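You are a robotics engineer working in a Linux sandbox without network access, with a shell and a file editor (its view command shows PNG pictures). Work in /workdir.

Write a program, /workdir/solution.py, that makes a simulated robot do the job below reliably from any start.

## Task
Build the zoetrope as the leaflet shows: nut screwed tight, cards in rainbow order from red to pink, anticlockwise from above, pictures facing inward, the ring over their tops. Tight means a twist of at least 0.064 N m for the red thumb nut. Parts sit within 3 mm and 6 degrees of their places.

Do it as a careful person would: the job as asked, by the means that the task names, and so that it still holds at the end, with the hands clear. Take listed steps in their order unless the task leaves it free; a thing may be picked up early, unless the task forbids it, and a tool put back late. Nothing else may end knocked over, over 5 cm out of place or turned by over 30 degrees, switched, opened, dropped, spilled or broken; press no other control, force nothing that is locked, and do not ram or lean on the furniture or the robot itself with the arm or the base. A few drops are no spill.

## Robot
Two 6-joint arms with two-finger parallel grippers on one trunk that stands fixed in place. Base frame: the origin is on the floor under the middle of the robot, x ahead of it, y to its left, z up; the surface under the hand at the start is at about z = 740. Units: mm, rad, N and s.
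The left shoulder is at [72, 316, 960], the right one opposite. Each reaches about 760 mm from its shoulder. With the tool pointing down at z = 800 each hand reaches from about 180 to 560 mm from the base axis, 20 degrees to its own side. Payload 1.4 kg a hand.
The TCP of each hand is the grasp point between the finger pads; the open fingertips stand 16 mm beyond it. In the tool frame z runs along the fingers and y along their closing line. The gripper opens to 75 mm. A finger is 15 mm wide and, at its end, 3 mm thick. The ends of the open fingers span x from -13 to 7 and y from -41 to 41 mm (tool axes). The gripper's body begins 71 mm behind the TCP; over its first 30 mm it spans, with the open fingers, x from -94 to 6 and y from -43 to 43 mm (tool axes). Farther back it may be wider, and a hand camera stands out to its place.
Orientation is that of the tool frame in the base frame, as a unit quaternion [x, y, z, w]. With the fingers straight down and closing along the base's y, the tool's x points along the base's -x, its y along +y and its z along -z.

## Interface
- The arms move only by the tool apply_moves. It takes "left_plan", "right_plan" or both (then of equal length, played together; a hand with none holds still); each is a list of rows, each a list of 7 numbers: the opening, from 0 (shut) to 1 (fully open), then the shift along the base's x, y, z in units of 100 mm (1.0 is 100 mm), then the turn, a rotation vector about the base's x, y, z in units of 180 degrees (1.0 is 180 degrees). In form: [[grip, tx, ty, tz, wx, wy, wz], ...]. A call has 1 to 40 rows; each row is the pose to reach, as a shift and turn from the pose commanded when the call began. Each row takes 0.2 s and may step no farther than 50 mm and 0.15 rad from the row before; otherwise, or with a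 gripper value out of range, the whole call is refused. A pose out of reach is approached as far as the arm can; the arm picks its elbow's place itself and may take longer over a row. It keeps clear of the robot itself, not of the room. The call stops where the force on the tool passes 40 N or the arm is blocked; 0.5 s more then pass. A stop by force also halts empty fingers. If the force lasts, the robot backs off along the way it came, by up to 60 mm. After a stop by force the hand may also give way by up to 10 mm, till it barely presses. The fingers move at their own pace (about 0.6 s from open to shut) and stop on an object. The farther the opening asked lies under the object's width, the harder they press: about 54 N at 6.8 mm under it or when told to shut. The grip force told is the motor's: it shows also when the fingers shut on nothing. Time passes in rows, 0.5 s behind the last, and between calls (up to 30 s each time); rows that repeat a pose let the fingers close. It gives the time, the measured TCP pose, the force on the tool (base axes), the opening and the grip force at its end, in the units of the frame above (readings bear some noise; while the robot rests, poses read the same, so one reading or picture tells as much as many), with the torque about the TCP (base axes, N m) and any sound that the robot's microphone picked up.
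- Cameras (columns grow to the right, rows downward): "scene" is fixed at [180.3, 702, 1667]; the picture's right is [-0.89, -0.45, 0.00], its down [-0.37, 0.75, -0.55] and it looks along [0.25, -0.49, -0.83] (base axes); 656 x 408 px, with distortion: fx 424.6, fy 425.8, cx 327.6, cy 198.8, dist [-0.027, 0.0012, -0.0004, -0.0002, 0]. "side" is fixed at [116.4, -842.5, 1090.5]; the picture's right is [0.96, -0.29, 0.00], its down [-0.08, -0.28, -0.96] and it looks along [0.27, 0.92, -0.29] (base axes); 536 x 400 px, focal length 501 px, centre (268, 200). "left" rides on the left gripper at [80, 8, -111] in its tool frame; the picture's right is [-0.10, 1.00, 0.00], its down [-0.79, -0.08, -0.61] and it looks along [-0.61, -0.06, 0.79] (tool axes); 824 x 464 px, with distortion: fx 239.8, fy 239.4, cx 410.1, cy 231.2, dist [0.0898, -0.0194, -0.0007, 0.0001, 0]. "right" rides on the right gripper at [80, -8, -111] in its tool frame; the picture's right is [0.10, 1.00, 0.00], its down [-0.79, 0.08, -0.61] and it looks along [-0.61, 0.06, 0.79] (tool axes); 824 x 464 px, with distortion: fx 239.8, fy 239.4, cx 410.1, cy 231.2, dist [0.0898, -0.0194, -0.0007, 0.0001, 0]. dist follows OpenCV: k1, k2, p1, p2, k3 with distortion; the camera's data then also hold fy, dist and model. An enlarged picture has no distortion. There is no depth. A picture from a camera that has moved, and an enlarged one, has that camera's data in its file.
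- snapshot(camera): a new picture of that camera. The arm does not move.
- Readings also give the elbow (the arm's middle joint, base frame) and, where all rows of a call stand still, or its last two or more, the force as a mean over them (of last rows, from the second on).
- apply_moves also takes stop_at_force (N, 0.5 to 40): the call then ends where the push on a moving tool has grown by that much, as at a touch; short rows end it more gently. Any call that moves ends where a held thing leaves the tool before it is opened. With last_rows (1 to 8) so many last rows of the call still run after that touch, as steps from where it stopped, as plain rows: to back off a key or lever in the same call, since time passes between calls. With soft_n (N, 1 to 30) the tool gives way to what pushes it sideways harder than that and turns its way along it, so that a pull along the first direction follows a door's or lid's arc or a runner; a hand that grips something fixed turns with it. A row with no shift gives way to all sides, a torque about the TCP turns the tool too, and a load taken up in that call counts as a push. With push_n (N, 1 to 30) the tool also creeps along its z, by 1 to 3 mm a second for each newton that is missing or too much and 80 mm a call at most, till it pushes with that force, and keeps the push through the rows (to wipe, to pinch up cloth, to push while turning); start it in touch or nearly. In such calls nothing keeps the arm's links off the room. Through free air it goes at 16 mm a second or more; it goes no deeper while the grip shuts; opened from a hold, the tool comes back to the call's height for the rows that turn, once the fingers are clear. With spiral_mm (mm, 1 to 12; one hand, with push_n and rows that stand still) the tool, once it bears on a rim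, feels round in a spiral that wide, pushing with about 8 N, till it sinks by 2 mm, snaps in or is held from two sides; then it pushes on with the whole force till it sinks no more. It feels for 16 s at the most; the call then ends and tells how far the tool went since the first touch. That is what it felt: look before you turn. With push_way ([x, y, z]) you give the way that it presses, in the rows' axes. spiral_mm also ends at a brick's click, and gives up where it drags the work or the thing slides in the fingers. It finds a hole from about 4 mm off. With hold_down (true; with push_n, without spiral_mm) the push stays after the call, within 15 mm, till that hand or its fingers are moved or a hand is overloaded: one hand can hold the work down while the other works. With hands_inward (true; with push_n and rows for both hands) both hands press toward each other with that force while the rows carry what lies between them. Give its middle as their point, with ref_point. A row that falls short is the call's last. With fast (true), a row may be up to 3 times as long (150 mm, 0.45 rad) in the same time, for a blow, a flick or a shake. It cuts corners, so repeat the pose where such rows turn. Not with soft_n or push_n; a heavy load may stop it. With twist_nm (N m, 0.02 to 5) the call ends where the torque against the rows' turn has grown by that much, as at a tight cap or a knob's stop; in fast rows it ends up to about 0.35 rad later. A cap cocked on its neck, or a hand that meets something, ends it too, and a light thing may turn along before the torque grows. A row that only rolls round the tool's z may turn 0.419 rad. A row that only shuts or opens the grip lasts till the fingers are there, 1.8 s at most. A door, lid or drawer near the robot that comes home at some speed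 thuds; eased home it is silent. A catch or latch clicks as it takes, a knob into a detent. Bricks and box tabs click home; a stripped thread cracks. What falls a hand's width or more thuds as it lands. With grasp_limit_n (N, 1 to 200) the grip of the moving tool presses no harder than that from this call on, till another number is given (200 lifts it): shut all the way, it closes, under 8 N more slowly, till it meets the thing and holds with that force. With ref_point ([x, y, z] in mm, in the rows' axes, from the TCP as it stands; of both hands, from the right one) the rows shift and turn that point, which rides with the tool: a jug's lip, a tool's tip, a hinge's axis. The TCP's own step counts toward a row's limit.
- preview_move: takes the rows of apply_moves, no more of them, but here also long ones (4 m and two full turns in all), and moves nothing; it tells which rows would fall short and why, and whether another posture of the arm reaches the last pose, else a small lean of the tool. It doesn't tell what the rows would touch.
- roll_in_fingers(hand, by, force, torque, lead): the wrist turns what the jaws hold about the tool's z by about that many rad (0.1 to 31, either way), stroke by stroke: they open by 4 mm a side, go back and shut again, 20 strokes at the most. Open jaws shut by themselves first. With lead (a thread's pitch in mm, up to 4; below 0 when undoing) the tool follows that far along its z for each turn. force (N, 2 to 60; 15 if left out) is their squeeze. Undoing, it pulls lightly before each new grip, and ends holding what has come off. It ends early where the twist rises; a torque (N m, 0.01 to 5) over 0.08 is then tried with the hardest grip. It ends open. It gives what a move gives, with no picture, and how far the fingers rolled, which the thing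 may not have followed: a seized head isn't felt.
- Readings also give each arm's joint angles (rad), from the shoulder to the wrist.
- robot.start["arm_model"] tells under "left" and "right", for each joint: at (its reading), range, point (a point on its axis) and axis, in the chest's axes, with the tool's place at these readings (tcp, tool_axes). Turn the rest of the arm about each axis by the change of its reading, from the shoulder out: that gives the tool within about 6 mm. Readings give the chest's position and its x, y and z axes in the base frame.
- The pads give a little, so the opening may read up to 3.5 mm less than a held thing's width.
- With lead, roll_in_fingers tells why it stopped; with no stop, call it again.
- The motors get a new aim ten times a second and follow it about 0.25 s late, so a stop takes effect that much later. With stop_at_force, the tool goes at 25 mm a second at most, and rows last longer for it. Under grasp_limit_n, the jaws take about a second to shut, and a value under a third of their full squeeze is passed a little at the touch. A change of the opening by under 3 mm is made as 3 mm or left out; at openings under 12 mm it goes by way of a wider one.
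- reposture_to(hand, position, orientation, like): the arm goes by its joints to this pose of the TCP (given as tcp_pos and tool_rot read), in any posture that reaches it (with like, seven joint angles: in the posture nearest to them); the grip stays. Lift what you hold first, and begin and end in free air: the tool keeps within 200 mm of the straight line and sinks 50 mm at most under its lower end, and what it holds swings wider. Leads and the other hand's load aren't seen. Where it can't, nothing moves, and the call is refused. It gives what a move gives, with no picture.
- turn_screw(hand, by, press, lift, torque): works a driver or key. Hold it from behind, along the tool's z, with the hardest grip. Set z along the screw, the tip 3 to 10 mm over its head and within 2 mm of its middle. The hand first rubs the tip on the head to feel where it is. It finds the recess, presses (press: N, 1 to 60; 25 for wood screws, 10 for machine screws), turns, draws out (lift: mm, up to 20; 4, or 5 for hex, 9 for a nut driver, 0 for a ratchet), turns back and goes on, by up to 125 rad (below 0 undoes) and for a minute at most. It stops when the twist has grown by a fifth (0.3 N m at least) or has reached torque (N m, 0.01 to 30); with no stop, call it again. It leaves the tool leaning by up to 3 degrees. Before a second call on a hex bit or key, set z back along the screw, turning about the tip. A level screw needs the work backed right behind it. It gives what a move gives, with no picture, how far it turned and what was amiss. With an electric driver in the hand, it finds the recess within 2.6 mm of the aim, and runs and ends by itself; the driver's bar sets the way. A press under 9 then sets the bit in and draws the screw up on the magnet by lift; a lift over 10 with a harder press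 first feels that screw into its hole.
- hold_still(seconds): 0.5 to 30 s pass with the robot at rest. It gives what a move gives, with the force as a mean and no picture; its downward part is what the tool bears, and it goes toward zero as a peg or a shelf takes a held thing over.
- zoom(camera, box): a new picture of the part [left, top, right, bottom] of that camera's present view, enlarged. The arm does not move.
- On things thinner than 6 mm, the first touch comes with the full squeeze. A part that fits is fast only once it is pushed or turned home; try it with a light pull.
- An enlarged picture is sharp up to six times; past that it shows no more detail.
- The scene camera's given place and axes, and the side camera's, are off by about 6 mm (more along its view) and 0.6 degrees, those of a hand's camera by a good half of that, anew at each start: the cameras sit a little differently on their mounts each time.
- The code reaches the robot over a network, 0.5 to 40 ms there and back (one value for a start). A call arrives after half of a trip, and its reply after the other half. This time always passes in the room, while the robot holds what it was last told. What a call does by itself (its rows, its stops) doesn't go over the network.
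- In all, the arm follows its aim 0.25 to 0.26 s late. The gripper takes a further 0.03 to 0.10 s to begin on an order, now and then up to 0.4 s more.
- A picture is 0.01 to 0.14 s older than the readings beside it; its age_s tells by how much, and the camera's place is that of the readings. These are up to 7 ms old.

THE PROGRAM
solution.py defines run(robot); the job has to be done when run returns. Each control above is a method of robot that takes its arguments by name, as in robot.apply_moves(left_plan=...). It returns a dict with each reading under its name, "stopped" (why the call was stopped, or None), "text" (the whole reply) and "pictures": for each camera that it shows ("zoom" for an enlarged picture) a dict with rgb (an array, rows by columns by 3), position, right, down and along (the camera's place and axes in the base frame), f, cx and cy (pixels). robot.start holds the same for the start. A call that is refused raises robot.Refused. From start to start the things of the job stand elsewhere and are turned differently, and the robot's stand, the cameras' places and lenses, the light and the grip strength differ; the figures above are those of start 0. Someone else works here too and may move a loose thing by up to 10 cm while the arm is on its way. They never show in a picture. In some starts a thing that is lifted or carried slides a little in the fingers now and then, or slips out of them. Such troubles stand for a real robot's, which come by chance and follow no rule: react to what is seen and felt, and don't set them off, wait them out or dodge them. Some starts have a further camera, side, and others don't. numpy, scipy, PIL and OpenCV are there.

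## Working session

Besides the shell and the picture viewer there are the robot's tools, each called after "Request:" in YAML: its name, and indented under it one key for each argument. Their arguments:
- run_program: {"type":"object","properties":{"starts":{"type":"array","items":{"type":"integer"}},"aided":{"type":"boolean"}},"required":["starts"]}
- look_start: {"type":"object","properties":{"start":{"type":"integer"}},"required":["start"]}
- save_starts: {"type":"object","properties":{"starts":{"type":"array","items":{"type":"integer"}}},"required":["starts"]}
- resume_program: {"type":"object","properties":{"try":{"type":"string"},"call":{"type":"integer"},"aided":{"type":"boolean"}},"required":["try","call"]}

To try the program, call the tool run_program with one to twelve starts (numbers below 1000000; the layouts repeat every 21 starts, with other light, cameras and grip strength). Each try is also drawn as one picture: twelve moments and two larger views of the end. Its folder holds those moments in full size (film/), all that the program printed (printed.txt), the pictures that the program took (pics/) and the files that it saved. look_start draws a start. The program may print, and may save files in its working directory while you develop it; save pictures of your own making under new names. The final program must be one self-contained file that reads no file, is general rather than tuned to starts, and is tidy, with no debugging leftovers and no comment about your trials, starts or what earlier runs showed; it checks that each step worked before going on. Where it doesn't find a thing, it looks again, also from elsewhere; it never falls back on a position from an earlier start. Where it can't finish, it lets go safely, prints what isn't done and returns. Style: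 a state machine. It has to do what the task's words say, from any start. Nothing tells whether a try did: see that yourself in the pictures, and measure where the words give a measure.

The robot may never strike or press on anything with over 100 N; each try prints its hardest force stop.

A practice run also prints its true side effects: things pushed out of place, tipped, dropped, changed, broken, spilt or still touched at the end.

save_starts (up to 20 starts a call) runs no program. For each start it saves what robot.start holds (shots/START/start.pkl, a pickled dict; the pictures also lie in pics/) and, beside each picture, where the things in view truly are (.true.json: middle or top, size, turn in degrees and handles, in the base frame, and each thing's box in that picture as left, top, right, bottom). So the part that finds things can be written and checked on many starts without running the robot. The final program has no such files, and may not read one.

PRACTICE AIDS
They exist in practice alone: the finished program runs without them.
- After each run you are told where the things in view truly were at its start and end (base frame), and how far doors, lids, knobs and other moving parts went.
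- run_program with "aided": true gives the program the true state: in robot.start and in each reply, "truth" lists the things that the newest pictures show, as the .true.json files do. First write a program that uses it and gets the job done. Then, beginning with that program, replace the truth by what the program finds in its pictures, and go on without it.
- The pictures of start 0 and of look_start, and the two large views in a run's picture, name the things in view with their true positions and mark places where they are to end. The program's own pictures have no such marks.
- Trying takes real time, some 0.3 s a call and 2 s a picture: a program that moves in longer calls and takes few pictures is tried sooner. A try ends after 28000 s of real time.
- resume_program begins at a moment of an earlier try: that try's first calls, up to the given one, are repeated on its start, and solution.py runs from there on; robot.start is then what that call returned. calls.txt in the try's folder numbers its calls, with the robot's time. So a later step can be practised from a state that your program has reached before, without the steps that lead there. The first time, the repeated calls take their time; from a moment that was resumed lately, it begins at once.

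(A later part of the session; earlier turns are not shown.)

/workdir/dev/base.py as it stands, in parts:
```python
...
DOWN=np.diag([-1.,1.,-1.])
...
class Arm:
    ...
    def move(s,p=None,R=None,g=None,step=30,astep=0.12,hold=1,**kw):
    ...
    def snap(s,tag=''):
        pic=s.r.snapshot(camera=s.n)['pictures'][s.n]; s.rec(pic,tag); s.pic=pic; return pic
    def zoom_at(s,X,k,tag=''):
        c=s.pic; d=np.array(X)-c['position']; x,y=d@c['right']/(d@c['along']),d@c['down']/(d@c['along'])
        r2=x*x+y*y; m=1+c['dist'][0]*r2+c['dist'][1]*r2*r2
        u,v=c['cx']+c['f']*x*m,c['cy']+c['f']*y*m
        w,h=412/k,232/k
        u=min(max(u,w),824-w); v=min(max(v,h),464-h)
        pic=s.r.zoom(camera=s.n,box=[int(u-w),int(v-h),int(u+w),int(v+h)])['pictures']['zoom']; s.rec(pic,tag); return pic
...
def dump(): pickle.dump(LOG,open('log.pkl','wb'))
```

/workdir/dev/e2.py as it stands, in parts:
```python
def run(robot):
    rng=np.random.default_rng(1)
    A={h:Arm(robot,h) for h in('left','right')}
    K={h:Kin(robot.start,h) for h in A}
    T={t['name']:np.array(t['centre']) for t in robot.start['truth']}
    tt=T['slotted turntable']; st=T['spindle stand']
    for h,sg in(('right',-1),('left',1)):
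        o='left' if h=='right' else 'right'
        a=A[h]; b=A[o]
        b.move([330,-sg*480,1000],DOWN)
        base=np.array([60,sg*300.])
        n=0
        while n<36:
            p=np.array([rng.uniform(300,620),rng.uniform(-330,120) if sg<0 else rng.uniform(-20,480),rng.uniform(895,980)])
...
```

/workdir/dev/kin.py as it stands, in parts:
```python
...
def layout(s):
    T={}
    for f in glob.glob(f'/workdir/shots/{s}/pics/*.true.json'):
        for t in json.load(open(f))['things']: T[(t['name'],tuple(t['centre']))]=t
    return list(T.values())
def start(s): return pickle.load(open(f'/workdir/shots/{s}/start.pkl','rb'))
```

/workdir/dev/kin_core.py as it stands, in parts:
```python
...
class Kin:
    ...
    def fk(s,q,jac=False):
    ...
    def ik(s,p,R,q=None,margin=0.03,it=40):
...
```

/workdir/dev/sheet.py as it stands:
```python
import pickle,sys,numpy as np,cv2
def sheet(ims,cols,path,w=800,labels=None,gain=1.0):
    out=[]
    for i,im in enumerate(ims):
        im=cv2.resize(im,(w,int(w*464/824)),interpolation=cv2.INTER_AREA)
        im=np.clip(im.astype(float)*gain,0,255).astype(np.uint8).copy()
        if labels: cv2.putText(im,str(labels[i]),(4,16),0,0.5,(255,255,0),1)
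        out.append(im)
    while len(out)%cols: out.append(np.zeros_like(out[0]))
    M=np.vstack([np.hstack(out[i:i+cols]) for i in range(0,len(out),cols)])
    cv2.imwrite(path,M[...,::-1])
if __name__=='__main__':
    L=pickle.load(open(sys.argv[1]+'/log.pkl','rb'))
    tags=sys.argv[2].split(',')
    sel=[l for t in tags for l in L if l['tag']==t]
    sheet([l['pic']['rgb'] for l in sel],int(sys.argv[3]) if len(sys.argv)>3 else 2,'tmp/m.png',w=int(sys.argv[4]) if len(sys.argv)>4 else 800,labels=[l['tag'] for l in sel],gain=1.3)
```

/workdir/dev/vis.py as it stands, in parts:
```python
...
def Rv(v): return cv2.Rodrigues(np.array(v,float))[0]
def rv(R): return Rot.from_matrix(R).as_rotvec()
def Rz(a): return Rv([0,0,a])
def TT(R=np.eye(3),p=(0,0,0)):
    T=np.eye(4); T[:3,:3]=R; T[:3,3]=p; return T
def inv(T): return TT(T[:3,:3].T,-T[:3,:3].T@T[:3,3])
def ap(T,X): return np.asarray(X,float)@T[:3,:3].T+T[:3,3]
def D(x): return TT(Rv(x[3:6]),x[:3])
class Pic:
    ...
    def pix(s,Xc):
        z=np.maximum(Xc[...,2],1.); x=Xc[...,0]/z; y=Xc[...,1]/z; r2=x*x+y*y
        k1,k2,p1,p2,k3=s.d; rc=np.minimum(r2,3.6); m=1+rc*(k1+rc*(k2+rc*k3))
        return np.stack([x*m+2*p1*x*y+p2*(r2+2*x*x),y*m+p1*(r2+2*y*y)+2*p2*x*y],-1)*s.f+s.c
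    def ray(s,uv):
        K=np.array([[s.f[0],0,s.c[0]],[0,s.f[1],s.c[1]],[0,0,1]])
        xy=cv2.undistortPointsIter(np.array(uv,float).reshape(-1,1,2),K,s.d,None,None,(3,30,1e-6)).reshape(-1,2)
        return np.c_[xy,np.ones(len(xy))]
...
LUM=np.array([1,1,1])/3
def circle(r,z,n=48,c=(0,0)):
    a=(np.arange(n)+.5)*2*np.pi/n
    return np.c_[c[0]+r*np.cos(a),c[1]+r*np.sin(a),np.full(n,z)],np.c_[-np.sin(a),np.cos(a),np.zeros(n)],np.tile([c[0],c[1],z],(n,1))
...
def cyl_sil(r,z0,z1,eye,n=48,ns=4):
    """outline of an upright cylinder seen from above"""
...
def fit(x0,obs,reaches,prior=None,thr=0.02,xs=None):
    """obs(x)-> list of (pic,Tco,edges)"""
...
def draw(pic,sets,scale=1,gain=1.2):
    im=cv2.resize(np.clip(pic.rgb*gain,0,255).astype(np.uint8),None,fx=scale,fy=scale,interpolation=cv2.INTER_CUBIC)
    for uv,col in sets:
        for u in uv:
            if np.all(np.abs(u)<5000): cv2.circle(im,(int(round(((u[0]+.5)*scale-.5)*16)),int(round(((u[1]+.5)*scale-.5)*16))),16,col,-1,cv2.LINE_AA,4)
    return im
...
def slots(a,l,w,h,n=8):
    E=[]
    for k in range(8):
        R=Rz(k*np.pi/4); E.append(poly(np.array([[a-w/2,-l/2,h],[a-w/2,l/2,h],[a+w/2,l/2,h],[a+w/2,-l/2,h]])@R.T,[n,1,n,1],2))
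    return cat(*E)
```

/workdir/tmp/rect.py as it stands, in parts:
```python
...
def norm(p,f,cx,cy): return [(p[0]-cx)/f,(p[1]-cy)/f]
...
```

```bash
cd /workdir; python3 dev/sheet.py runs/007_start0 tt1z,tt2z,st1z,st1t,f1z,f1t,f2z,f2t; python3 - <<'EOF'
import pickle,numpy as np,cv2
L={l['tag']:l for l in pickle.load(open('/workdir/runs/007_start0/log.pkl','rb'))}
cv2.imwrite('/workdir/tmp/m1.png',np.clip(np.hstack([L[t]['pic']['rgb'][:396] for t in('s_stand','s_tt','s_ring')])[...,::-1]*1.8,0,255))
EOF
```

```text
[ WARN:0@0.030] global loadsave.cpp:1063 imwrite_ Unsupported depth image for selected encoder is fallbacked to CV_8U.
```

View /workdir/tmp/m.png

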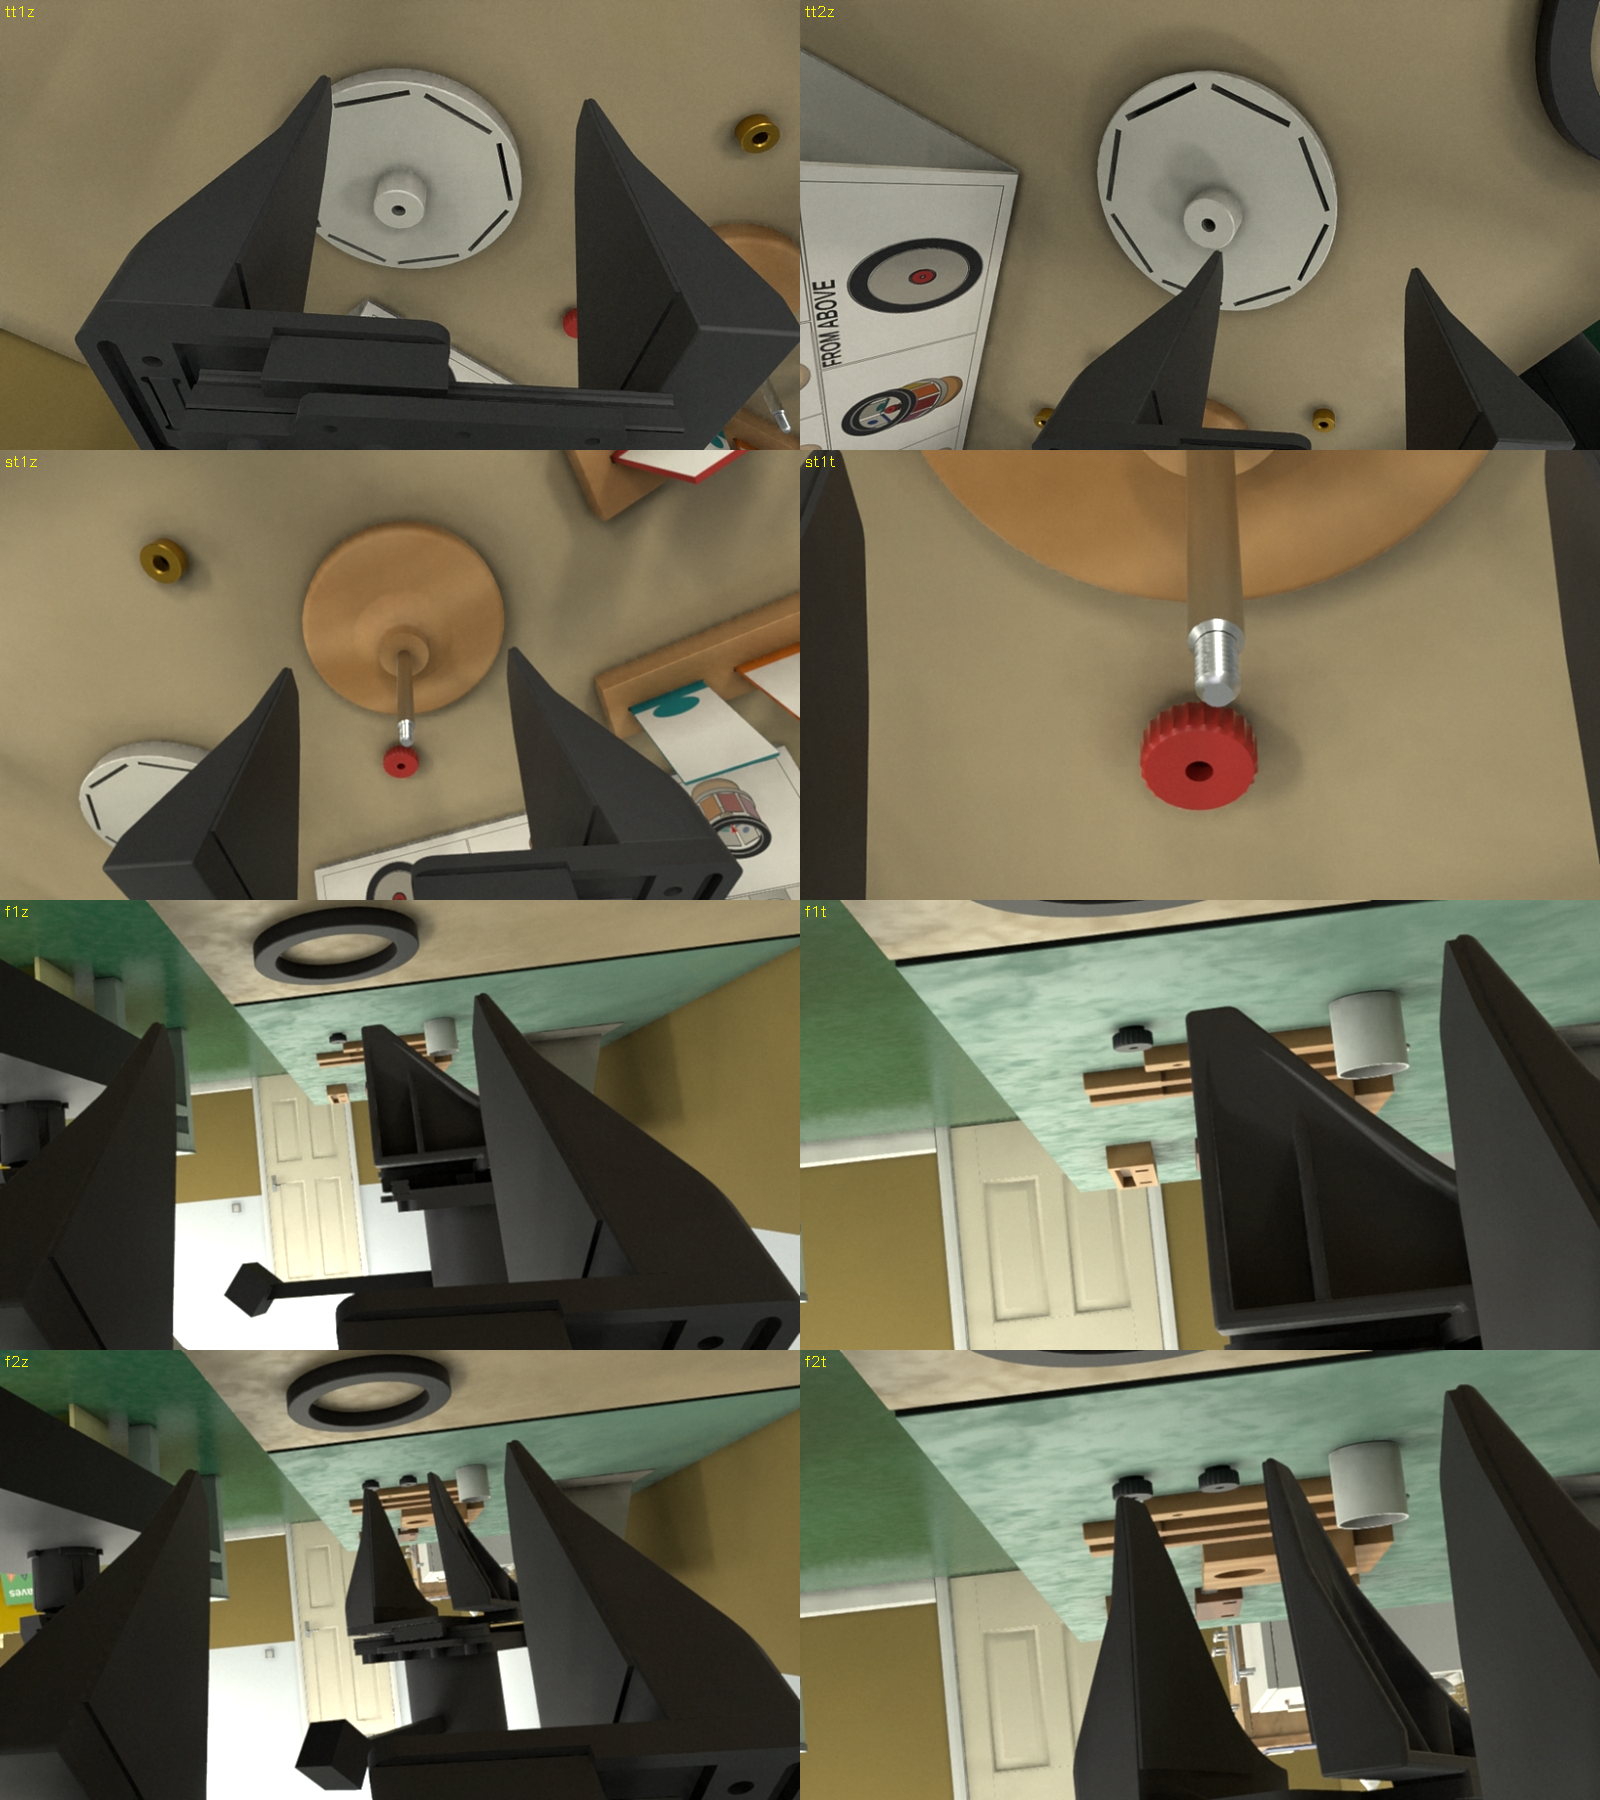

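View /workdir/tmp/m1.png

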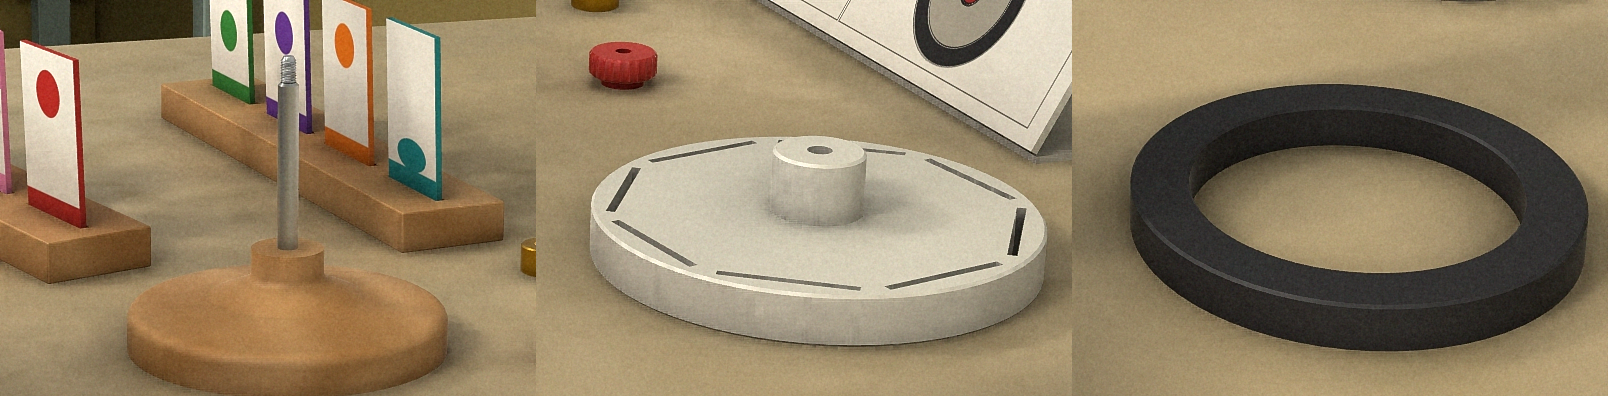

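```bash
cd /workdir; cat > tmp/g2.py <<'EOF'
import sys; sys.path.insert(0,'dev')
from vis import *; from sheet import sheet
L={l['tag']:l for r in('005','007') for l in pickle.load(open(f'runs/{r}_start0/log.pkl','rb'))}
def pnp(p,uv,X):
    ok,r_,t_=cv2.solvePnP(np.array(X,float),p.ray(uv)[:,:2].copy(),np.eye(3),None,flags=cv2.SOLVEPNP_SQPNP)
    return TT(Rv(r_.ravel()),t_.ravel())
def sl(k,sg): return Rz(k*np.pi/4)@[66,sg*23.5,20]
P=[Pic(L[t]['pic']) for t in('ttz','hubz','slotz','tt1z','tt2z','s_tt')]
T=[pnp(P[0],(np.array([(1173,153),(1280,152),(1299,160),(1362,225),(1155,162),(1191,362),(1265,363),(1118,319),(1178,358),(1226,304)],float)-[800,0])*1.03,[sl(0,1),sl(0,-1),sl(-1,1),sl(-1,-1),sl(1,-1),sl(4,-1),sl(4,1),sl(3,-1),sl(3,1),[0,0,40]]),
 pnp(P[3],np.array([(335,105),(409,93),(425,95),(491,132),(499,144),(509,200),(398,263),(459,255),(398,210)],float)*1.03,[sl(0,1),sl(0,-1),sl(-1,1),sl(-1,-1),sl(-2,1),sl(-2,-1),sl(4,-1),sl(4,1),[0,0,40]]),
 pnp(P[4],(np.array([(1127,118),(1195,87),(1212,86),(1289,124),(1299,138),(1328,211),(1235,305),(1290,287),(1208,225)],float)-[800,0])*1.03,[sl(0,1),sl(0,-1),sl(-1,1),sl(-1,-1),sl(-2,1),sl(-2,-1),sl(4,-1),sl(4,1),[0,0,40]]),
 pnp(P[5],np.array([(717,273),(860,289),(888,288),(1002,264),(1013,255),(1020,208),(650,162),(753,143),(820,150)],float)-[536,0],[sl(0,-1),sl(0,1),sl(1,-1),sl(1,1),sl(2,-1),sl(2,1),sl(5,1),sl(5,-1),[0,0,40]])]
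vi=[0,0,0,1,2,3]
names='a l w h rh rtop zsil rhubtop'.split(); g0=[66,47,3.6,20,4.4,75.5,18.5,14.5]
def model(g,eye):
    a,l,w,h,rh,rt,zs,rht=g
    return [(*slots(a,l,w,h),LUM),(*circle(rh,40,24),LUM),(*cyl_sil(77,1,zs,eye,96,0),[1,0,-1])]
def obs(x): return [(p,T[i]@D(x[6*i:6*i+6]),model(x[24:],inv(T[i])[:3,3])) for p,i in zip(P,vi)]
x=np.r_[np.zeros(24),g0]
x[:24],r,M=fit(x[:24],lambda y:[o for k,o in enumerate(obs(np.r_[y,g0])) if k not in(1,2)],[4,3,2],thr=.03)
x,r,M=fit(x,obs,[5,4,3,2,2],thr=.02,prior=lambda x:(x[24:]-g0)*.01)
print(dict(zip(names,np.round(x[24:],2))),len(r),np.median(np.abs(r)))
for (p,Tc,e) in obs(x): print(np.round((p.T@Tc)[:3,3],1),np.round(np.degrees((p.T@Tc)[:2,2]),2))
sheet([draw(p,[(p.pix(ap(T_,np.vstack([k[0] for k in e]))),(255,0,0)),(m[0][m[2]],(0,255,0))]) for (p,T_,e),m in zip(obs(x),M)][1:3],2,'tmp/m.png')
# side-camera measures on the plane through the axis
def side(tag,c,pts,dx):
    p=Pic(L[tag]['pic']); d=p.ray(np.array(pts,float)-[dx,0])@p.T[:3,:3].T; C=p.T[:3,3]; n=np.r_[(np.array(c)-C[:2]),0]; n/=np.linalg.norm(n)
    X=C+d*((np.r_[c,0]-C)@n/(d@n))[:,None]; s=np.cross(n,[0,0,1]); return np.round(np.c_[(X-np.r_[c,0])@s,X[:,2]],1)
print('stand',side('s_stand',[438,203],[(288,55),(279,84),(299,84),(278,200),(298,200),(252,249),(324,249),(252,275),(324,275),(128,312),(447,312),(128,345),(447,345)],0))
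print('nut',side('s_tt',[542,161],[(623,50),(589,52),(657,52),(589,72),(657,72),(600,82),(646,82)],536))
print('hub',side('s_tt',[531,-40],[(820,150),(771,155),(867,155),(771,207),(867,207)],536))
print('ring',side('s_ring',[381,-277],[(1131,185),(1588,190),(1190,185),(1526,190)],1072))
EOF
python3 tmp/g2.py
```

```text
{'a': np.float64(67.14), 'l': np.float64(46.01), 'w': np.float64(3.18), 'h': np.float64(18.0), 'rh': np.float64(4.27), 'rtop': np.float64(75.5), 'zsil': np.float64(17.58), 'rhubtop': np.float64(14.5)} 1000 0.12335024227484631
[552.6 -21.2 759.8] [-3.42 -5.37]
[553.8 -20.4 760. ] [-3.66 -5.5 ]
[555.1 -19.4 760.1] [-3.88 -5.64]
[531.3 -30.5 742.9] [-0.22 -3.66]
[530.3 -31.9 742.8] [-0.3  -3.79]
[532.8 -44.7 740.3] [-0.   -0.22]
stand [[  6.7 853.7]
 [  3.3 842.7]
 [ 10.8 842.7]
 [  3.1 797.7]
 [ 10.7 797.7]
 [ -6.8 778.4]
 [ 20.6 778.5]
 [ -6.8 768.1]
 [ 20.7 768.1]
 [-54.3 753.2]
 [ 67.9 753.5]
 [-54.5 739.9]
 [ 68.2 740.2]]
nut [[  5.1 753.6]
 [ -8.9 752.3]
 [ 19.  753.2]
 [ -8.7 743.6]
 [ 19.3 744.6]
 [ -4.  739.4]
 [ 15.  740.1]]
hub [[  4.  778.7]
 [-12.4 775.8]
 [ 19.9 777.9]
 [-11.5 756.8]
 [ 21.  759. ]]
ring [[-73.8 748.2]
 [ 81.5 758.6]
 [-53.1 749.9]
 [ 61.1 757. ]]
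```

View /workdir/tmp/m.png

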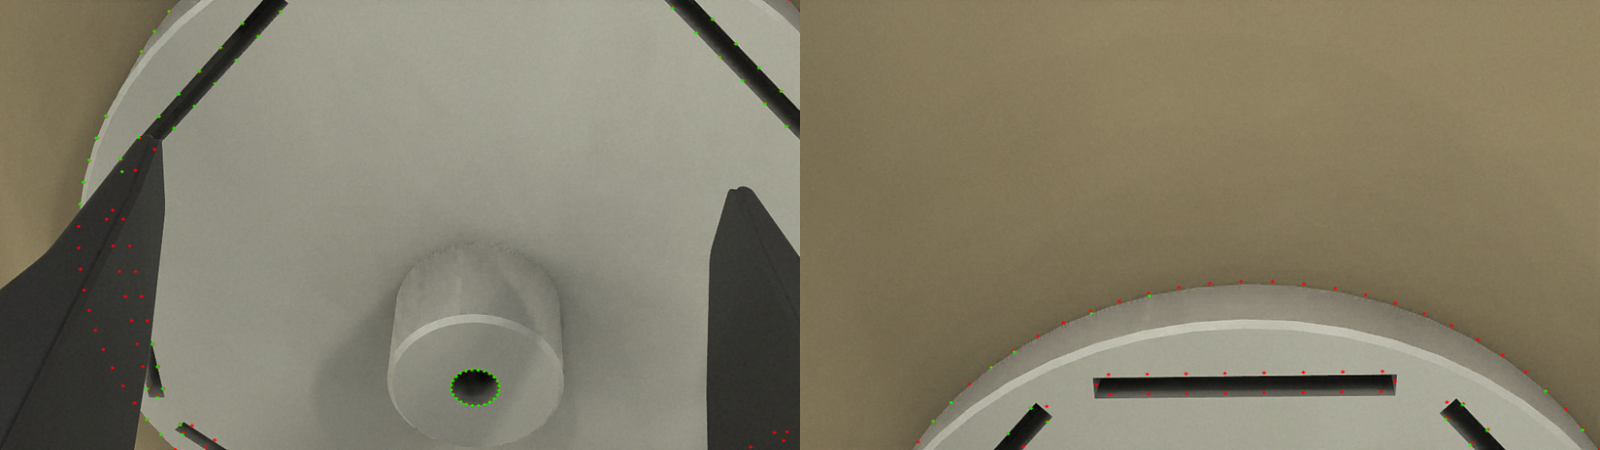

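```bash
cd /workdir; python3 - <<'EOF'
s=open('tmp/g2.py').read()
s=s.replace("return [(p,T[i]@D(x[6*i:6*i+6]),","return [(p,inv(p.T)@P[[0,3,4,5][i]].T@T[i]@D(x[6*i:6*i+6]),").replace("g0=[66,47,3.6,20,4.4,75.5,18.5,14.5]","g0=[67,46.5,3.4,18,4.3,75.5,17,14.5]").replace("sg*23.5,20]","sg*23.2,18]").replace("[66,sg","[67,sg")
s=s[:s.index('# side-camera')]
open('tmp/g2.py','w').write(s)
EOF
python3 tmp/g2.py
cat > tmp/g3.py <<'EOF'
import sys; sys.path.insert(0,'dev')
from vis import *; from sheet import sheet
L={l['tag']:l for r in('005','007') for l in pickle.load(open(f'runs/{r}_start0/log.pkl','rb'))}
def crop(tag,box,k):
    im=L[tag]['pic']['rgb'][box[1]:box[3],box[0]:box[2]]; im=cv2.resize(np.clip(im*1.5,0,255).astype(np.uint8),None,fx=k,fy=k,interpolation=cv2.INTER_CUBIC); return im
a=crop('s_stand',(250,40,330,140),5); b=crop('s_tt',(40,10,140,110),5); c=crop('cardtopz',(262,82,562,382),500/300)
cv2.imwrite('tmp/m1.png',np.hstack([a,b,c])[...,::-1])
print(L['s_stand']['pic']['f'],L['s_tt']['pic']['f'])
EOF
python3 tmp/g3.py
```

```text
{'a': np.float64(67.12), 'l': np.float64(46.0), 'w': np.float64(3.15), 'h': np.float64(18.0), 'rh': np.float64(4.16), 'rtop': np.float64(75.5), 'zsil': np.float64(17.55), 'rhubtop': np.float64(14.5)} 930 0.10607946127379937
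[552.8 -21.  759.5] [-3.64 -5.41]
[552.8 -21.  759.5] [-3.64 -5.41]
[552.8 -21.  759.5] [-3.64 -5.41]
[531.3 -30.4 742.9] [-0.24 -3.68]
[530.3 -31.9 742.9] [-0.33 -3.81]
[532.7 -44.9 740.4] [-0.   -0.22]
2986.2 2742.4
```

View /workdir/tmp/m1.png

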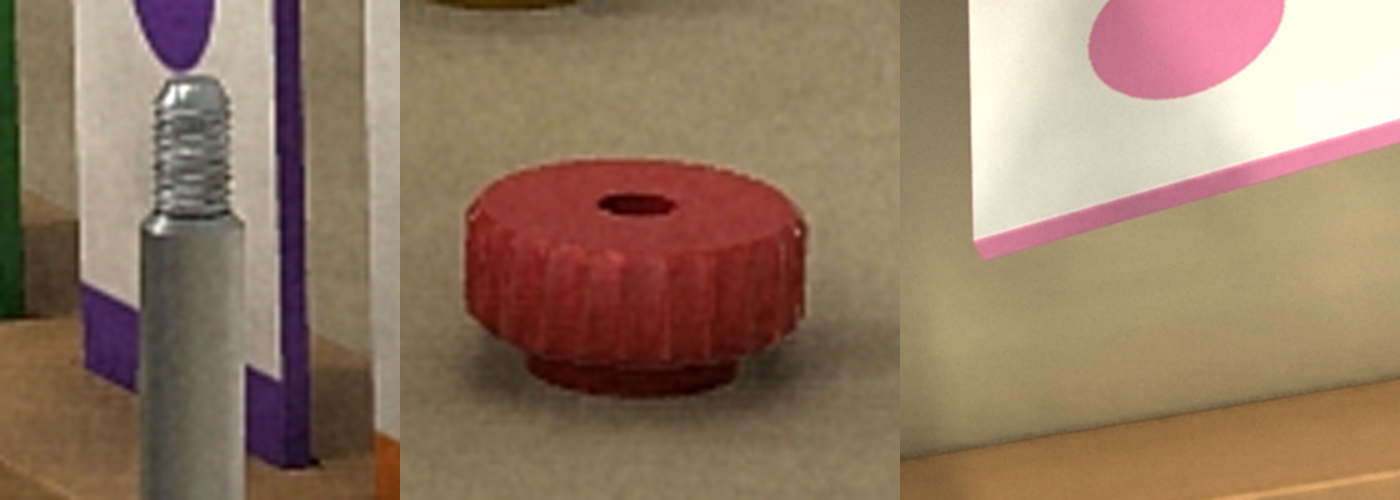

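```bash
cd /workdir
cat > dev/models.py <<'EOF'
from vis import *
WARM=np.array([1,0,-1.])
def box_sil(sz,eye,n=(14,4,2)):
    """outline edges of a box standing on z=0"""
    h=np.array(sz)/2.; c=np.array([0,0,h[2]]); e=eye-c; X=[];T=[]
    for ax in range(3):
        i,j=[k for k in range(3) if k!=ax]
        for si in(-1,1):
            for sj in(-1,1):
                if (si*e[i]>h[i])!=(sj*e[j]>h[j]):
                    P=np.zeros((n[ax],3)); P[:,i]=si*h[i]; P[:,j]=sj*h[j]; P[:,ax]=h[ax]*((np.arange(n[ax])+.5)/n[ax]*2-1)
                    X.append(P+c); T.append(np.tile(np.eye(3)[ax],(n[ax],1)))
    X=np.vstack(X); return X,np.vstack(T),np.tile(c,(len(X),1))
def hole_sil(r,z0,z1,eye,n=48):
    X,T,C=cyl_sil(r,z1,z0,eye,n,0); return X,T,C
def edges(name,eye,fine=True):
    if 'stand' in name: return [(*cyl_sil(61.7,1,12.5,eye,48,0),-WARM)]
    if 'turntable' in name: return [(*cyl_sil(77,0.5,17.5,eye,48,0),WARM)]+([(*slots(67.1,46,3.2,18,4),LUM),(*circle(4.2,40,8),LUM)] if fine else [])
    if 'ring' in name: return [(*cyl_sil(79.5,.5,15.5,eye,48,0),LUM),(*hole_sil(57,.5,15.5,eye,32),-LUM)]
    if 'collar' in name: return [(*cyl_sil(11,.5,11.5,eye,16,0),-WARM)]
    if 'nut' in name: return [(*cyl_sil(13.7,4,13.5,eye,16,0),[-1,1,0])]
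    if 'rack' in name: return [(*box_sil((270,50,18),eye),-WARM)]
EOF
cat > tmp/cal.py <<'EOF'
import sys; sys.path.insert(0,'dev')
from models import *; from sheet import sheet; from kin import layout
import itertools
run,s=sys.argv[1],int(sys.argv[2])
LOG=pickle.load(open(f'runs/{run}/log.pkl','rb'))
O=[(t['name'],TT(Rz(np.radians(t['yaw'])),[*t['centre'][:2],740])) for t in layout(s) if edges(t['name'],np.array([100,100,100.]))]
ims=[];out=[]
ttyaw=None
for l in LOG:
    p=Pic(l['pic'])
    dark=cv2.dilate((p.img.max(2)<0.5*np.median(p.img.max(2)[:200])).astype(np.uint8),np.ones((3,3)))
    def mk(Tw,fine):
        E=[]
        for n,To in O:
            for X,T,C,w in edges(n,ap(inv(To),Tw[:3,3]),fine):
                X=ap(To,X);T=T@To[:3,:3].T;C=ap(To,C); Xc=ap(inv(Tw),X); uv=p.pix(Xc)
                k=(Xc[:,2]>30)&(np.hypot(Xc[:,0],Xc[:,1])<1.8*Xc[:,2])&(uv[:,0]>5)&(uv[:,0]<818)&(uv[:,1]>5)&(uv[:,1]<458)
                k&=GM[l['hand']][np.clip(uv[:,1],0,463).astype(int),np.clip(uv[:,0],0,823).astype(int)]==0
                if k.any(): E.append((X[k],T[k],C[k],w))
        return E
    if 'GM' not in globals():
        GM={}
        for h in('left','right'):
            m=np.percentile([q['pic']['rgb'].max(2) for q in LOG if q['hand']==h],80,axis=0)<85
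            GM[h]=cv2.dilate(m.astype(np.uint8),np.ones((9,9)))
    best=None
    seeds=[np.zeros(6)]+[o['x'] for o in out if o['hand']==l['hand']][-2:]
    for x in seeds:
        for fine,re in((0,[24,16]),(0,[10,6]),(0,[4,2]),(1,[2,2])):
            E=mk(p.T@D(x),fine)
            x,r,M=fit(x,lambda y:[(p,inv(p.T@D(y)),E)],re,thr=.03,prior=lambda y:y/np.array([30,30,30,.1,.1,.1]))
        sc=(np.abs(r)<.7).sum()/sum(len(e[0]) for e in E)
        if best is None or sc>best[0]: best=(sc,x,E,r)
        if sc>.6:break
    sc,x,E,r=best; Tw=p.T@D(x)
    Tt=Tw@inv(p.T); dp=ap(Tt,l['p'])-l['p']
    out.append(dict(hand=l['hand'],x=x,Tw=Tw,Tr=p.T,q=l['q'],p=l['p'],R=l['R'],cp=l['cp'],cR=l['cR'],sc=sc,n=len(r)))
    print(l['hand'][0],np.round(l['q'][[0,1,3,4,5,6]],2),'sc %.2f n %d'%(sc,len(r)),'dp',np.round(dp,1),'dr',np.round(np.degrees(rv(Tt[:3,:3])),2))
pickle.dump(out,open(f'tmp/cal_{run}.pkl','wb'))
EOF
(python3 tmp/cal.py 006_start5 5 > tmp/c5.txt &) ; python3 tmp/cal.py 006_start0 0 > tmp/c0.txt; head -20 tmp/c0.txt; sed -n 37,52p tmp/c0.txt
```

```text
r [ 0.26  0.48  1.48  0.61  1.6  -0.53] sc 0.71 n 244 dp [-0.4 -2.6 -3.8] dr [-3.68  1.54  2.01]
r [ 0.45  0.93  0.78  1.42  1.57 -0.5 ] sc 0.81 n 168 dp [ 5.7 -4.5  3.2] dr [-3.36  1.    3.72]
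r [ 0.93  0.39  1.45  1.31  1.57 -1.16] sc 0.57 n 160 dp [10.5 -8.4  1.6] dr [-3.71 -0.97  3.83]
r [ 0.25 -0.1   2.11  0.56  1.6  -0.33] sc 0.62 n 238 dp [-0.9 -7.  -1.1] dr [-4.08  1.35  1.95]
r [0.54 0.45 1.31 1.38 1.57 0.26] sc 0.62 n 256 dp [ 2.1 -6.6  6.1] dr [-3.99  0.61  3.45]
r [ 0.06  0.64  1.09  1.41  1.57 -1.49] sc 0.77 n 137 dp [ 3.9  2.1 13.9] dr [-3.53  1.13  3.25]
r [ 0.87  0.91  0.82  1.31  1.57 -0.36] sc 0.78 n 155 dp [  6.4 -10.9   0.3] dr [-4.07 -0.8   3.68]
r [ 0.83  0.53  1.36  1.25  1.57 -0.77] sc 0.84 n 163 dp [ 9.3 -6.9 -0.7] dr [-3.94 -0.85  3.47]
r [0.4  0.68 1.02 1.43 1.57 0.15] sc 0.61 n 233 dp [ 2.1 -5.   7. ] dr [-3.79  1.06  3.25]
r [ 0.63  0.26  1.58  0.84  1.59 -0.29] sc 0.77 n 224 dp [ 3.6 -9.1 -2.6] dr [-4.5   0.2   2.68]
r [0.53 0.41 1.4  1.34 1.57 0.7 ] sc 0.65 n 237 dp [-2.3 -3.6  4.9] dr [-4.29  0.36  3.28]
r [ 0.05  0.48  1.4   1.26  1.57 -1.68] sc 0.79 n 104 dp [ 0.7  2.4 14.8] dr [-3.72  0.25  2.92]
r [0.71 0.38 1.62 0.61 1.55 0.32] sc 0.67 n 234 dp [  1.  -12.1  -7.2] dr [-4.83 -0.49  2.42]
r [ 0.26  0.99  0.68  1.47  1.57 -1.67] sc 0.76 n 161 dp [5.2 2.1 7. ] dr [-3.83  1.48  3.43]
r [ 0.25  0.11  1.82  1.22  1.57 -0.23] sc 0.64 n 209 dp [-0.9 -5.  10.1] dr [-3.45  1.4   3.32]
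r [ 0.69  0.03  2.05  0.49  1.61 -0.48] sc 0.74 n 211 dp [ 4.7 -9.7 -4.2] dr [-4.62 -0.44  2.29]
r [ 0.88  0.74  0.93  1.47  1.57 -0.37] sc 0.86 n 187 dp [  9.8 -10.2   0.7] dr [-3.75 -0.9   3.78]
r [0.84 0.62 1.32 1.2  1.57 1.44] sc 0.62 n 194 dp [-1.8 -8.3 -1.4] dr [-4.33 -0.58  3.67]
r [0.76 0.56 1.37 0.67 1.55 0.46] sc 0.66 n 235 dp [ -0.2 -12.7  -8.6] dr [-4.86 -0.82  2.33]
r [ 0.56  0.25  1.69  1.2   1.57 -0.4 ] sc 0.65 n 112 dp [ 2.5 -5.   6.6] dr [-4.6  -0.18  2.7 ]
l [0.1  0.33 1.64 1.05 1.56 0.4 ] sc 0.53 n 207 dp [ 3.2 -2.2  3.7] dr [ 0.23  0.15 -1.61]
l [-0.22  0.25  1.66  1.23  1.58 -0.26] sc 0.61 n 212 dp [ 2.5 -0.7  2.4] dr [-0.31 -0.35 -1.47]
l [ 0.57  0.64  1.06  1.44  1.57 -0.48] sc 0.58 n 129 dp [ 4.5 -2.   1.2] dr [-0.36  0.52 -1.71]
l [0.43 0.12 1.92 0.92 1.57 0.22] sc 0.53 n 185 dp [ 0.6 -0.1  1.6] dr [ 0.31 -0.66 -1.97]
l [ 0.39  0.29  1.64  1.2   1.57 -0.21] sc 0.57 n 188 dp [ 1.  -2.2  0.3] dr [-0.34 -0.73 -2.08]
l [ 0.17  0.32  1.54  1.28  1.57 -1.28] sc 0.65 n 134 dp [-3.6 -1.8 -0.1] dr [-0.49 -1.22 -1.17]
l [ 0.05  0.32  1.66  1.06  1.57 -0.3 ] sc 0.58 n 200 dp [ 1.5 -0.4  3.4] dr [ 0.03 -0.07 -1.53]
l [ 0.19  0.8   0.97  1.36  1.57 -0.23] sc 0.57 n 184 dp [ 3.8 -1.7  2.9] dr [-0.12 -0.06 -1.7 ]
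l [-0.01  0.46  1.52  1.16  1.57 -0.5 ] sc 0.54 n 157 dp [ 1.8 -1.3  3.2] dr [-0.2   0.03 -1.36]
l [0.47 0.26 1.94 0.38 1.55 0.29] sc 0.58 n 196 dp [-1.  -1.   2.7] dr [ 1.18 -0.34 -1.2 ]
l [ 0.76  0.49  1.43  1.22  1.57 -1.47] sc 0.73 n 135 dp [ 2.1 -3.1  0.9] dr [ 0.04  0.28 -1.74]
l [0.22 0.38 1.68 1.08 1.57 0.04] sc 0.57 n 178 dp [ 2.1 -0.3  1.2] dr [-0.16 -0.46 -1.47]
l [0.59 0.35 1.63 0.63 1.55 0.32] sc 0.53 n 192 dp [1.  0.1 1.1] dr [ 1.   -0.44 -1.49]
l [ 0.55  0.51  1.19  1.44  1.57 -0.47] sc 0.58 n 158 dp [ 4.1 -1.8  1.5] dr [-0.27  0.24 -1.73]
l [-0.11  0.44  1.58  1.12  1.58 -0.05] sc 0.59 n 218 dp [3.3 0.2 4.2] dr [-0.19  0.38 -1.42]
l [0.11 0.26 1.65 0.97 1.56 0.14] sc 0.53 n 208 dp [ 1.5 -3.2  4.5] dr [ 0.55  0.12 -1.48]
```

```bash
cd /workdir; sleep 20; cat > tmp/cal2.py <<'EOF'
import sys; sys.path.insert(0,'dev')
from vis import *; from kin import Kin,start
np.set_printoptions(linewidth=200,suppress=True)
for run,s in(('006_start0',0),('006_start5',5)):
  out=pickle.load(open(f'tmp/cal_{run}.pkl','rb'))
  for h in('right','left'):
    K=Kin(start(s),h); V=[o for o in out if o['hand']==h and o['sc']>.45 and o['n']>100]
    for o in V:
        o['q6']=K.ik(o['p'],o['R'],o['q'][[0,1,3,4,5,6]].copy(),margin=0)[0]
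        o['F']=TT(*K.fk(o['q6'])[::-1]); o['X']=inv(o['F'])@o['Tr']
        p,R,J,pt=K.fk(o['q6'],True)
        cs=[(pt[1]+pt[2])/2,(pt[2]+pt[3])/2,pt[4],pt[5]+R@[0,0,50]]; ms=[1.2,1.0,.7,.8]; first=[1,2,3,5]
        o['tau']=np.array([sum(m*J[3:,j]@np.cross(c-pt[j],[0,0,-9.81e-3]) for c,m,f in zip(cs,ms,first) if f>=j) for j in range(6)])
        o['qc']=K.ik(o['cp'],o['cR'],o['q6'].copy(),margin=0)[0]
    for a,b in zip(V,[None]+V[:-1]): a['dir']=np.sign(a['q6']-b['q6']) if b else np.zeros(6)
    def res(x,use):
        r=[]
        for o in V:
            q=o['q6']+x[:6]
            if 'g' in use: q=q+x[12:18]*o['tau']
            if 'b' in use: q=q+x[18:24]*o['dir']
            if 's' in use: q=q+x[24:30]*(o['q6']-[0.4,.5,1.4,1.1,1.57,0])
            T=TT(*K.fk(q)[::-1])@o['X']@D(x[6:12])
            if 'B' in use: T=TT(p=K.P[0])@D(x[30:36])@TT(p=-K.P[0])@T
            e=inv(T)@o['Tw']; r.append(np.r_[ap(e,[0,0,220])-[0,0,220],rv(e[:3,:3])*200])
        return np.r_[np.concatenate(r),x[:6]*3,x[6:9]/10,x[9:12]*30,x[12:30]*5,x[30:33]/10,x[33:36]*10]
    print(run,h,len(V))
    for use in('','g','gb','gs','gB','gbsB'):
        o=least_squares(res,np.zeros(36),args=(use,),loss='soft_l1',x_scale='jac'); x=o.x; r=o.fun[:6*len(V)].reshape(-1,6)
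        print('  %-5s'%use,'med',np.round(np.median(np.abs(r),0)*1.48*[1,1,1,.286,.286,.286],2),'off',np.round(np.degrees(x[:6]),1),'cam',np.round(x[6:9],1),np.round(np.degrees(x[9:12]),1),'g',np.round(np.degrees(x[13:17]),2))
    print('     b',np.round(np.degrees(x[18:24]),2),'s',np.round(x[24:30],3),'B',np.round(x[30:33],1),np.round(np.degrees(x[33:36]),2))
EOF
python3 tmp/cal2.py
```

```text
006_start0 right 36
        med [3.82 4.62 3.52 0.54 0.49 0.29] off [ 0.7  2.4 -1.3  1.4  2.8 -2.9] cam [ -2.    6.3 -10.9] [-0.1 -0.2 -0. ] g [0. 0. 0. 0.]
  g     med [3.06 3.12 2.29 0.42 0.54 0.25] off [  0.8   2.2 -11.6   2.9   2.8  -2.9] cam [-2.7  4.3 -6.8] [ 0.1 -0.3  0.1] g [-0.02  1.8  -1.56 37.34]
  gb    med [2.44 2.75 2.08 0.4  0.67 0.3 ] off [  0.8   1.5 -12.5   3.6   2.8  -3. ] cam [-1.9  3.3 -4.4] [ 0.1 -0.3  0.1] g [ 0.05  1.87 -1.78 34.91]
  gs    med [1.42 2.54 2.58 0.41 0.71 0.51] off [  1.    0.7 -10.5   3.5   2.9  -2.9] cam [-2.5  2.6 -5.8] [ 0.1 -0.2  0.1] g [ 0.16  1.47 -1.61  5.61]
  gB    med [1.25 1.14 1.74 0.39 0.43 0.25] off [ 0.6 -1.3 -2.4  1.6  1.8 -2.9] cam [-1.9 -1.5 -3.1] [-0.1 -0.1  0.2] g [ 0.08  0.69 -0.2  11.05]
  gbsB  med [1.38 1.05 1.23 0.42 0.35 0.26] off [ 0.6  1.6 -6.3  3.9  1.8 -2.9] cam [-2.  -1.7 -2.5] [-0.1 -0.1  0.2] g [-0.28  1.15 -1.4   3.3 ]
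     b [ 0.01  0.01  0.1  -0.04  0.02 -0.1 ] s [-0.     0.045 -0.004 -0.023 -0.108  0.001] B [11.5  3.8 -2.3] [-1.33 -0.43  0.05]
006_start0 left 36
        med [1.07 1.41 0.95 0.36 0.26 0.32] off [-0.2  0.3  0.3 -0.4 -0.3 -1.8] cam [-2.5  4.5 -2.5] [-0.2  0.2  0.3] g [0. 0. 0. 0.]
  g     med [1.11 1.19 0.86 0.33 0.23 0.32] off [-0.2 -0.2 -0.6 -0.2 -0.2 -1.8] cam [-2.3  3.2 -0.6] [-0.2  0.1  0.2] g [0.03 0.12 0.29 1.02]
  gb    med [1.12 1.39 0.91 0.33 0.24 0.34] off [-0.2 -0.2 -0.6 -0.1 -0.2 -1.8] cam [-2.3  3.4 -0.3] [-0.2  0.1  0.2] g [0.02 0.14 0.18 2.73]
  gs    med [1.09 1.25 1.06 0.31 0.3  0.31] off [-0.2 -1.1 -0.7  0.  -0.2 -1.8] cam [-2.3  3.   0.1] [-0.1  0.1  0.2] g [ 0.12  0.15 -0.01  0.96]
  gB    med [1.18 1.13 0.77 0.3  0.27 0.33] off [-0.2 -0.   0.9 -0.6 -0.4 -1.8] cam [-1.8  2.   0.3] [-0.2  0.   0.1] g [ 0.03 -0.08  0.51 -2.74]
  gbsB  med [0.91 1.04 0.62 0.33 0.24 0.19] off [-0.2 -1.9  2.8 -0.6 -0.4 -1.9] cam [-1.9  2.1  0.1] [-0.2  0.1  0.1] g [ 0.16 -0.33  0.71  0.02]
     b [ 0.05 -0.02 -0.05 -0.07  0.02 -0.  ] s [ 0.007 -0.01   0.002  0.003 -0.015 -0.   ] B [ 4.  -1.2  0.5] [ 0.15 -0.38  0.01]
006_start5 right 36
        med [1.38 1.89 1.91 0.24 0.41 0.17] off [-0.3  1.5 -0.5  0.1 -0.4  0.3] cam [ 1.1  5.9 -7.6] [ 0.1 -0.  -0.1] g [0. 0. 0. 0.]
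  g     med [1.43 1.73 1.97 0.23 0.41 0.17] off [-0.4  1.5 -2.3  0.4 -0.4  0.3] cam [ 1.2  5.4 -7. ] [ 0.2  0.  -0.1] g [-0.    0.32 -0.42 13.73]
  gb    med [1.42 1.4  1.73 0.22 0.49 0.14] off [-0.3  1.  -3.6  1.2 -0.3  0.4] cam [ 0.9  3.1 -4.1] [ 0.1  0.1 -0.1] g [ 0.04  0.42 -0.38 17.59]
  gs    med [1.09 1.23 1.6  0.26 0.41 0.22] off [-0.2 -3.3 -0.8  1.4 -0.4  0.3] cam [ 0.8  1.7 -2.9] [ 0.1 -0.1 -0.1] g [ 0.52 -0.2   0.31  3.81]
  gB    med [1.1  1.   1.09 0.27 0.29 0.23] off [-0.6 -0.4  0.6 -0.7 -1.  -0. ] cam [ 0.  -1.1 -0.4] [-0.   0.1  0.1] g [ 0.04  0.13  0.41 18.48]
  gbsB  med [1.04 0.82 1.29 0.31 0.32 0.2 ] off [-0.5 -4.   1.7  0.6 -0.9  0. ] cam [ 0.1 -0.8 -1. ] [-0.   0.1  0.1] g [ 0.42 -0.3   0.59  5.64]
     b [ 0.02 -0.03 -0.01 -0.03  0.05 -0.1 ] s [ 0.002 -0.033  0.009  0.002 -0.191  0.001] B [4.1 3.2 3.7] [-0.83  0.05 -0.05]
006_start5 left 30
        med [4.17 2.58 1.33 0.45 0.26 0.3 ] off [-0.5  2.  -1.5  2.1  0.1 -1.6] cam [ 0.6  5.6 -1.8] [0.1 0.  0.1] g [0. 0. 0. 0.]
  g     med [3.82 1.43 0.82 0.36 0.32 0.32] off [-0.6  2.6 -7.8  2.3  0.1 -1.7] cam [ 0.2  6.1 -2.5] [0.1 0.1 0.1] g [-0.06  1.2  -1.01 12.02]
  gb    med [2.82 1.4  0.77 0.34 0.35 0.38] off [-0.5  2.8 -7.5  2.5  0.1 -1.6] cam [-0.2  5.1 -2.3] [0.1 0.  0.1] g [-0.07  1.07 -0.88 13.29]
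  gs    med [1.65 1.2  1.08 0.34 0.64 0.44] off [-0.5  5.3 -9.7  2.9  0.1 -1.7] cam [ 0.2  3.6 -1.8] [0.2 0.1 0.1] g [-0.35  1.4  -1.09  2.26]
  gB    med [1.05 0.99 0.97 0.49 0.25 0.27] off [-0.2 -0.2 -2.   2.5 -0.  -1.4] cam [ 0.9  2.4 -3.1] [ 0. -0. -0.] g [ 0.03  0.4  -0.19  4.46]
  gbsB  med [0.87 0.92 1.01 0.45 0.32 0.27] off [-0.2  2.3 -3.6  2.4 -0.  -1.4] cam [ 1.   1.2 -1.8] [-0.  -0.  -0.1] g [-0.26  0.74 -0.18  2.2 ]
     b [ 0.    0.02  0.02  0.06  0.04 -0.14] s [ 0.001  0.034 -0.004 -0.002 -0.058  0.001] B [11.8 -2.6 -1.3] [ 0.29 -0.04  0.02]
```

```bash
cd /workdir
cat > dev/e4.py <<'EOF'
def run(robot):
    np.set_printoptions(linewidth=200,suppress=True)
    L=Arm(robot,'left'); Rr=Arm(robot,'right')
    Rr.move([380,-300,900],DOWN)
    for g in (1,.6,.3,0):
        Rr.move(g=g,hold=4); Rr.snap('s'); Rr.zoom_at(Rr.p+[0,0,0],2.6,'fing%g'%g)
    R=Rz(1.2)@DOWN
    L.move([330,200,960],DOWN); L.move([400,110,930],R)
    for g in (1,.6,.3,0):
        L.move(g=g,hold=4); L.snap('s'); L.zoom_at(L.p+[0,0,0],2.6,'fing%g'%g)
    def err():
        tip=L.p+L.R@[0,0,85]-L.cp-L.cR@[0,0,85]
        return ' '.join('%4.1f'%v for v in L.p-L.cp)+' r '+' '.join('%4.1f'%v for v in np.degrees(rv(L.R@L.cR.T)))
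    for d,st in (((0,0,30),10),((0,0,-30),10),((20,0,0),10),((-20,0,0),10),((0,20,0),10),((0,-20,0),10),((1,0,0),1),((1,0,0),1),((0,1,0),1),((0,-2,0),2),((0,0,-12),1),((0,0,12),3)):
        L.move(L.cp+d,step=st,hold=0); s=str(d)+' '+err()
        for k in range(2):
            L.move(hold=0 if k==0 else 10); s+=' | '+err()
        print(s)
    print(L.last['text'][:50])
    dump()
EOF
cat dev/base.py dev/kin_core.py dev/e4.py > solution.py
```

```text
(no output)
```

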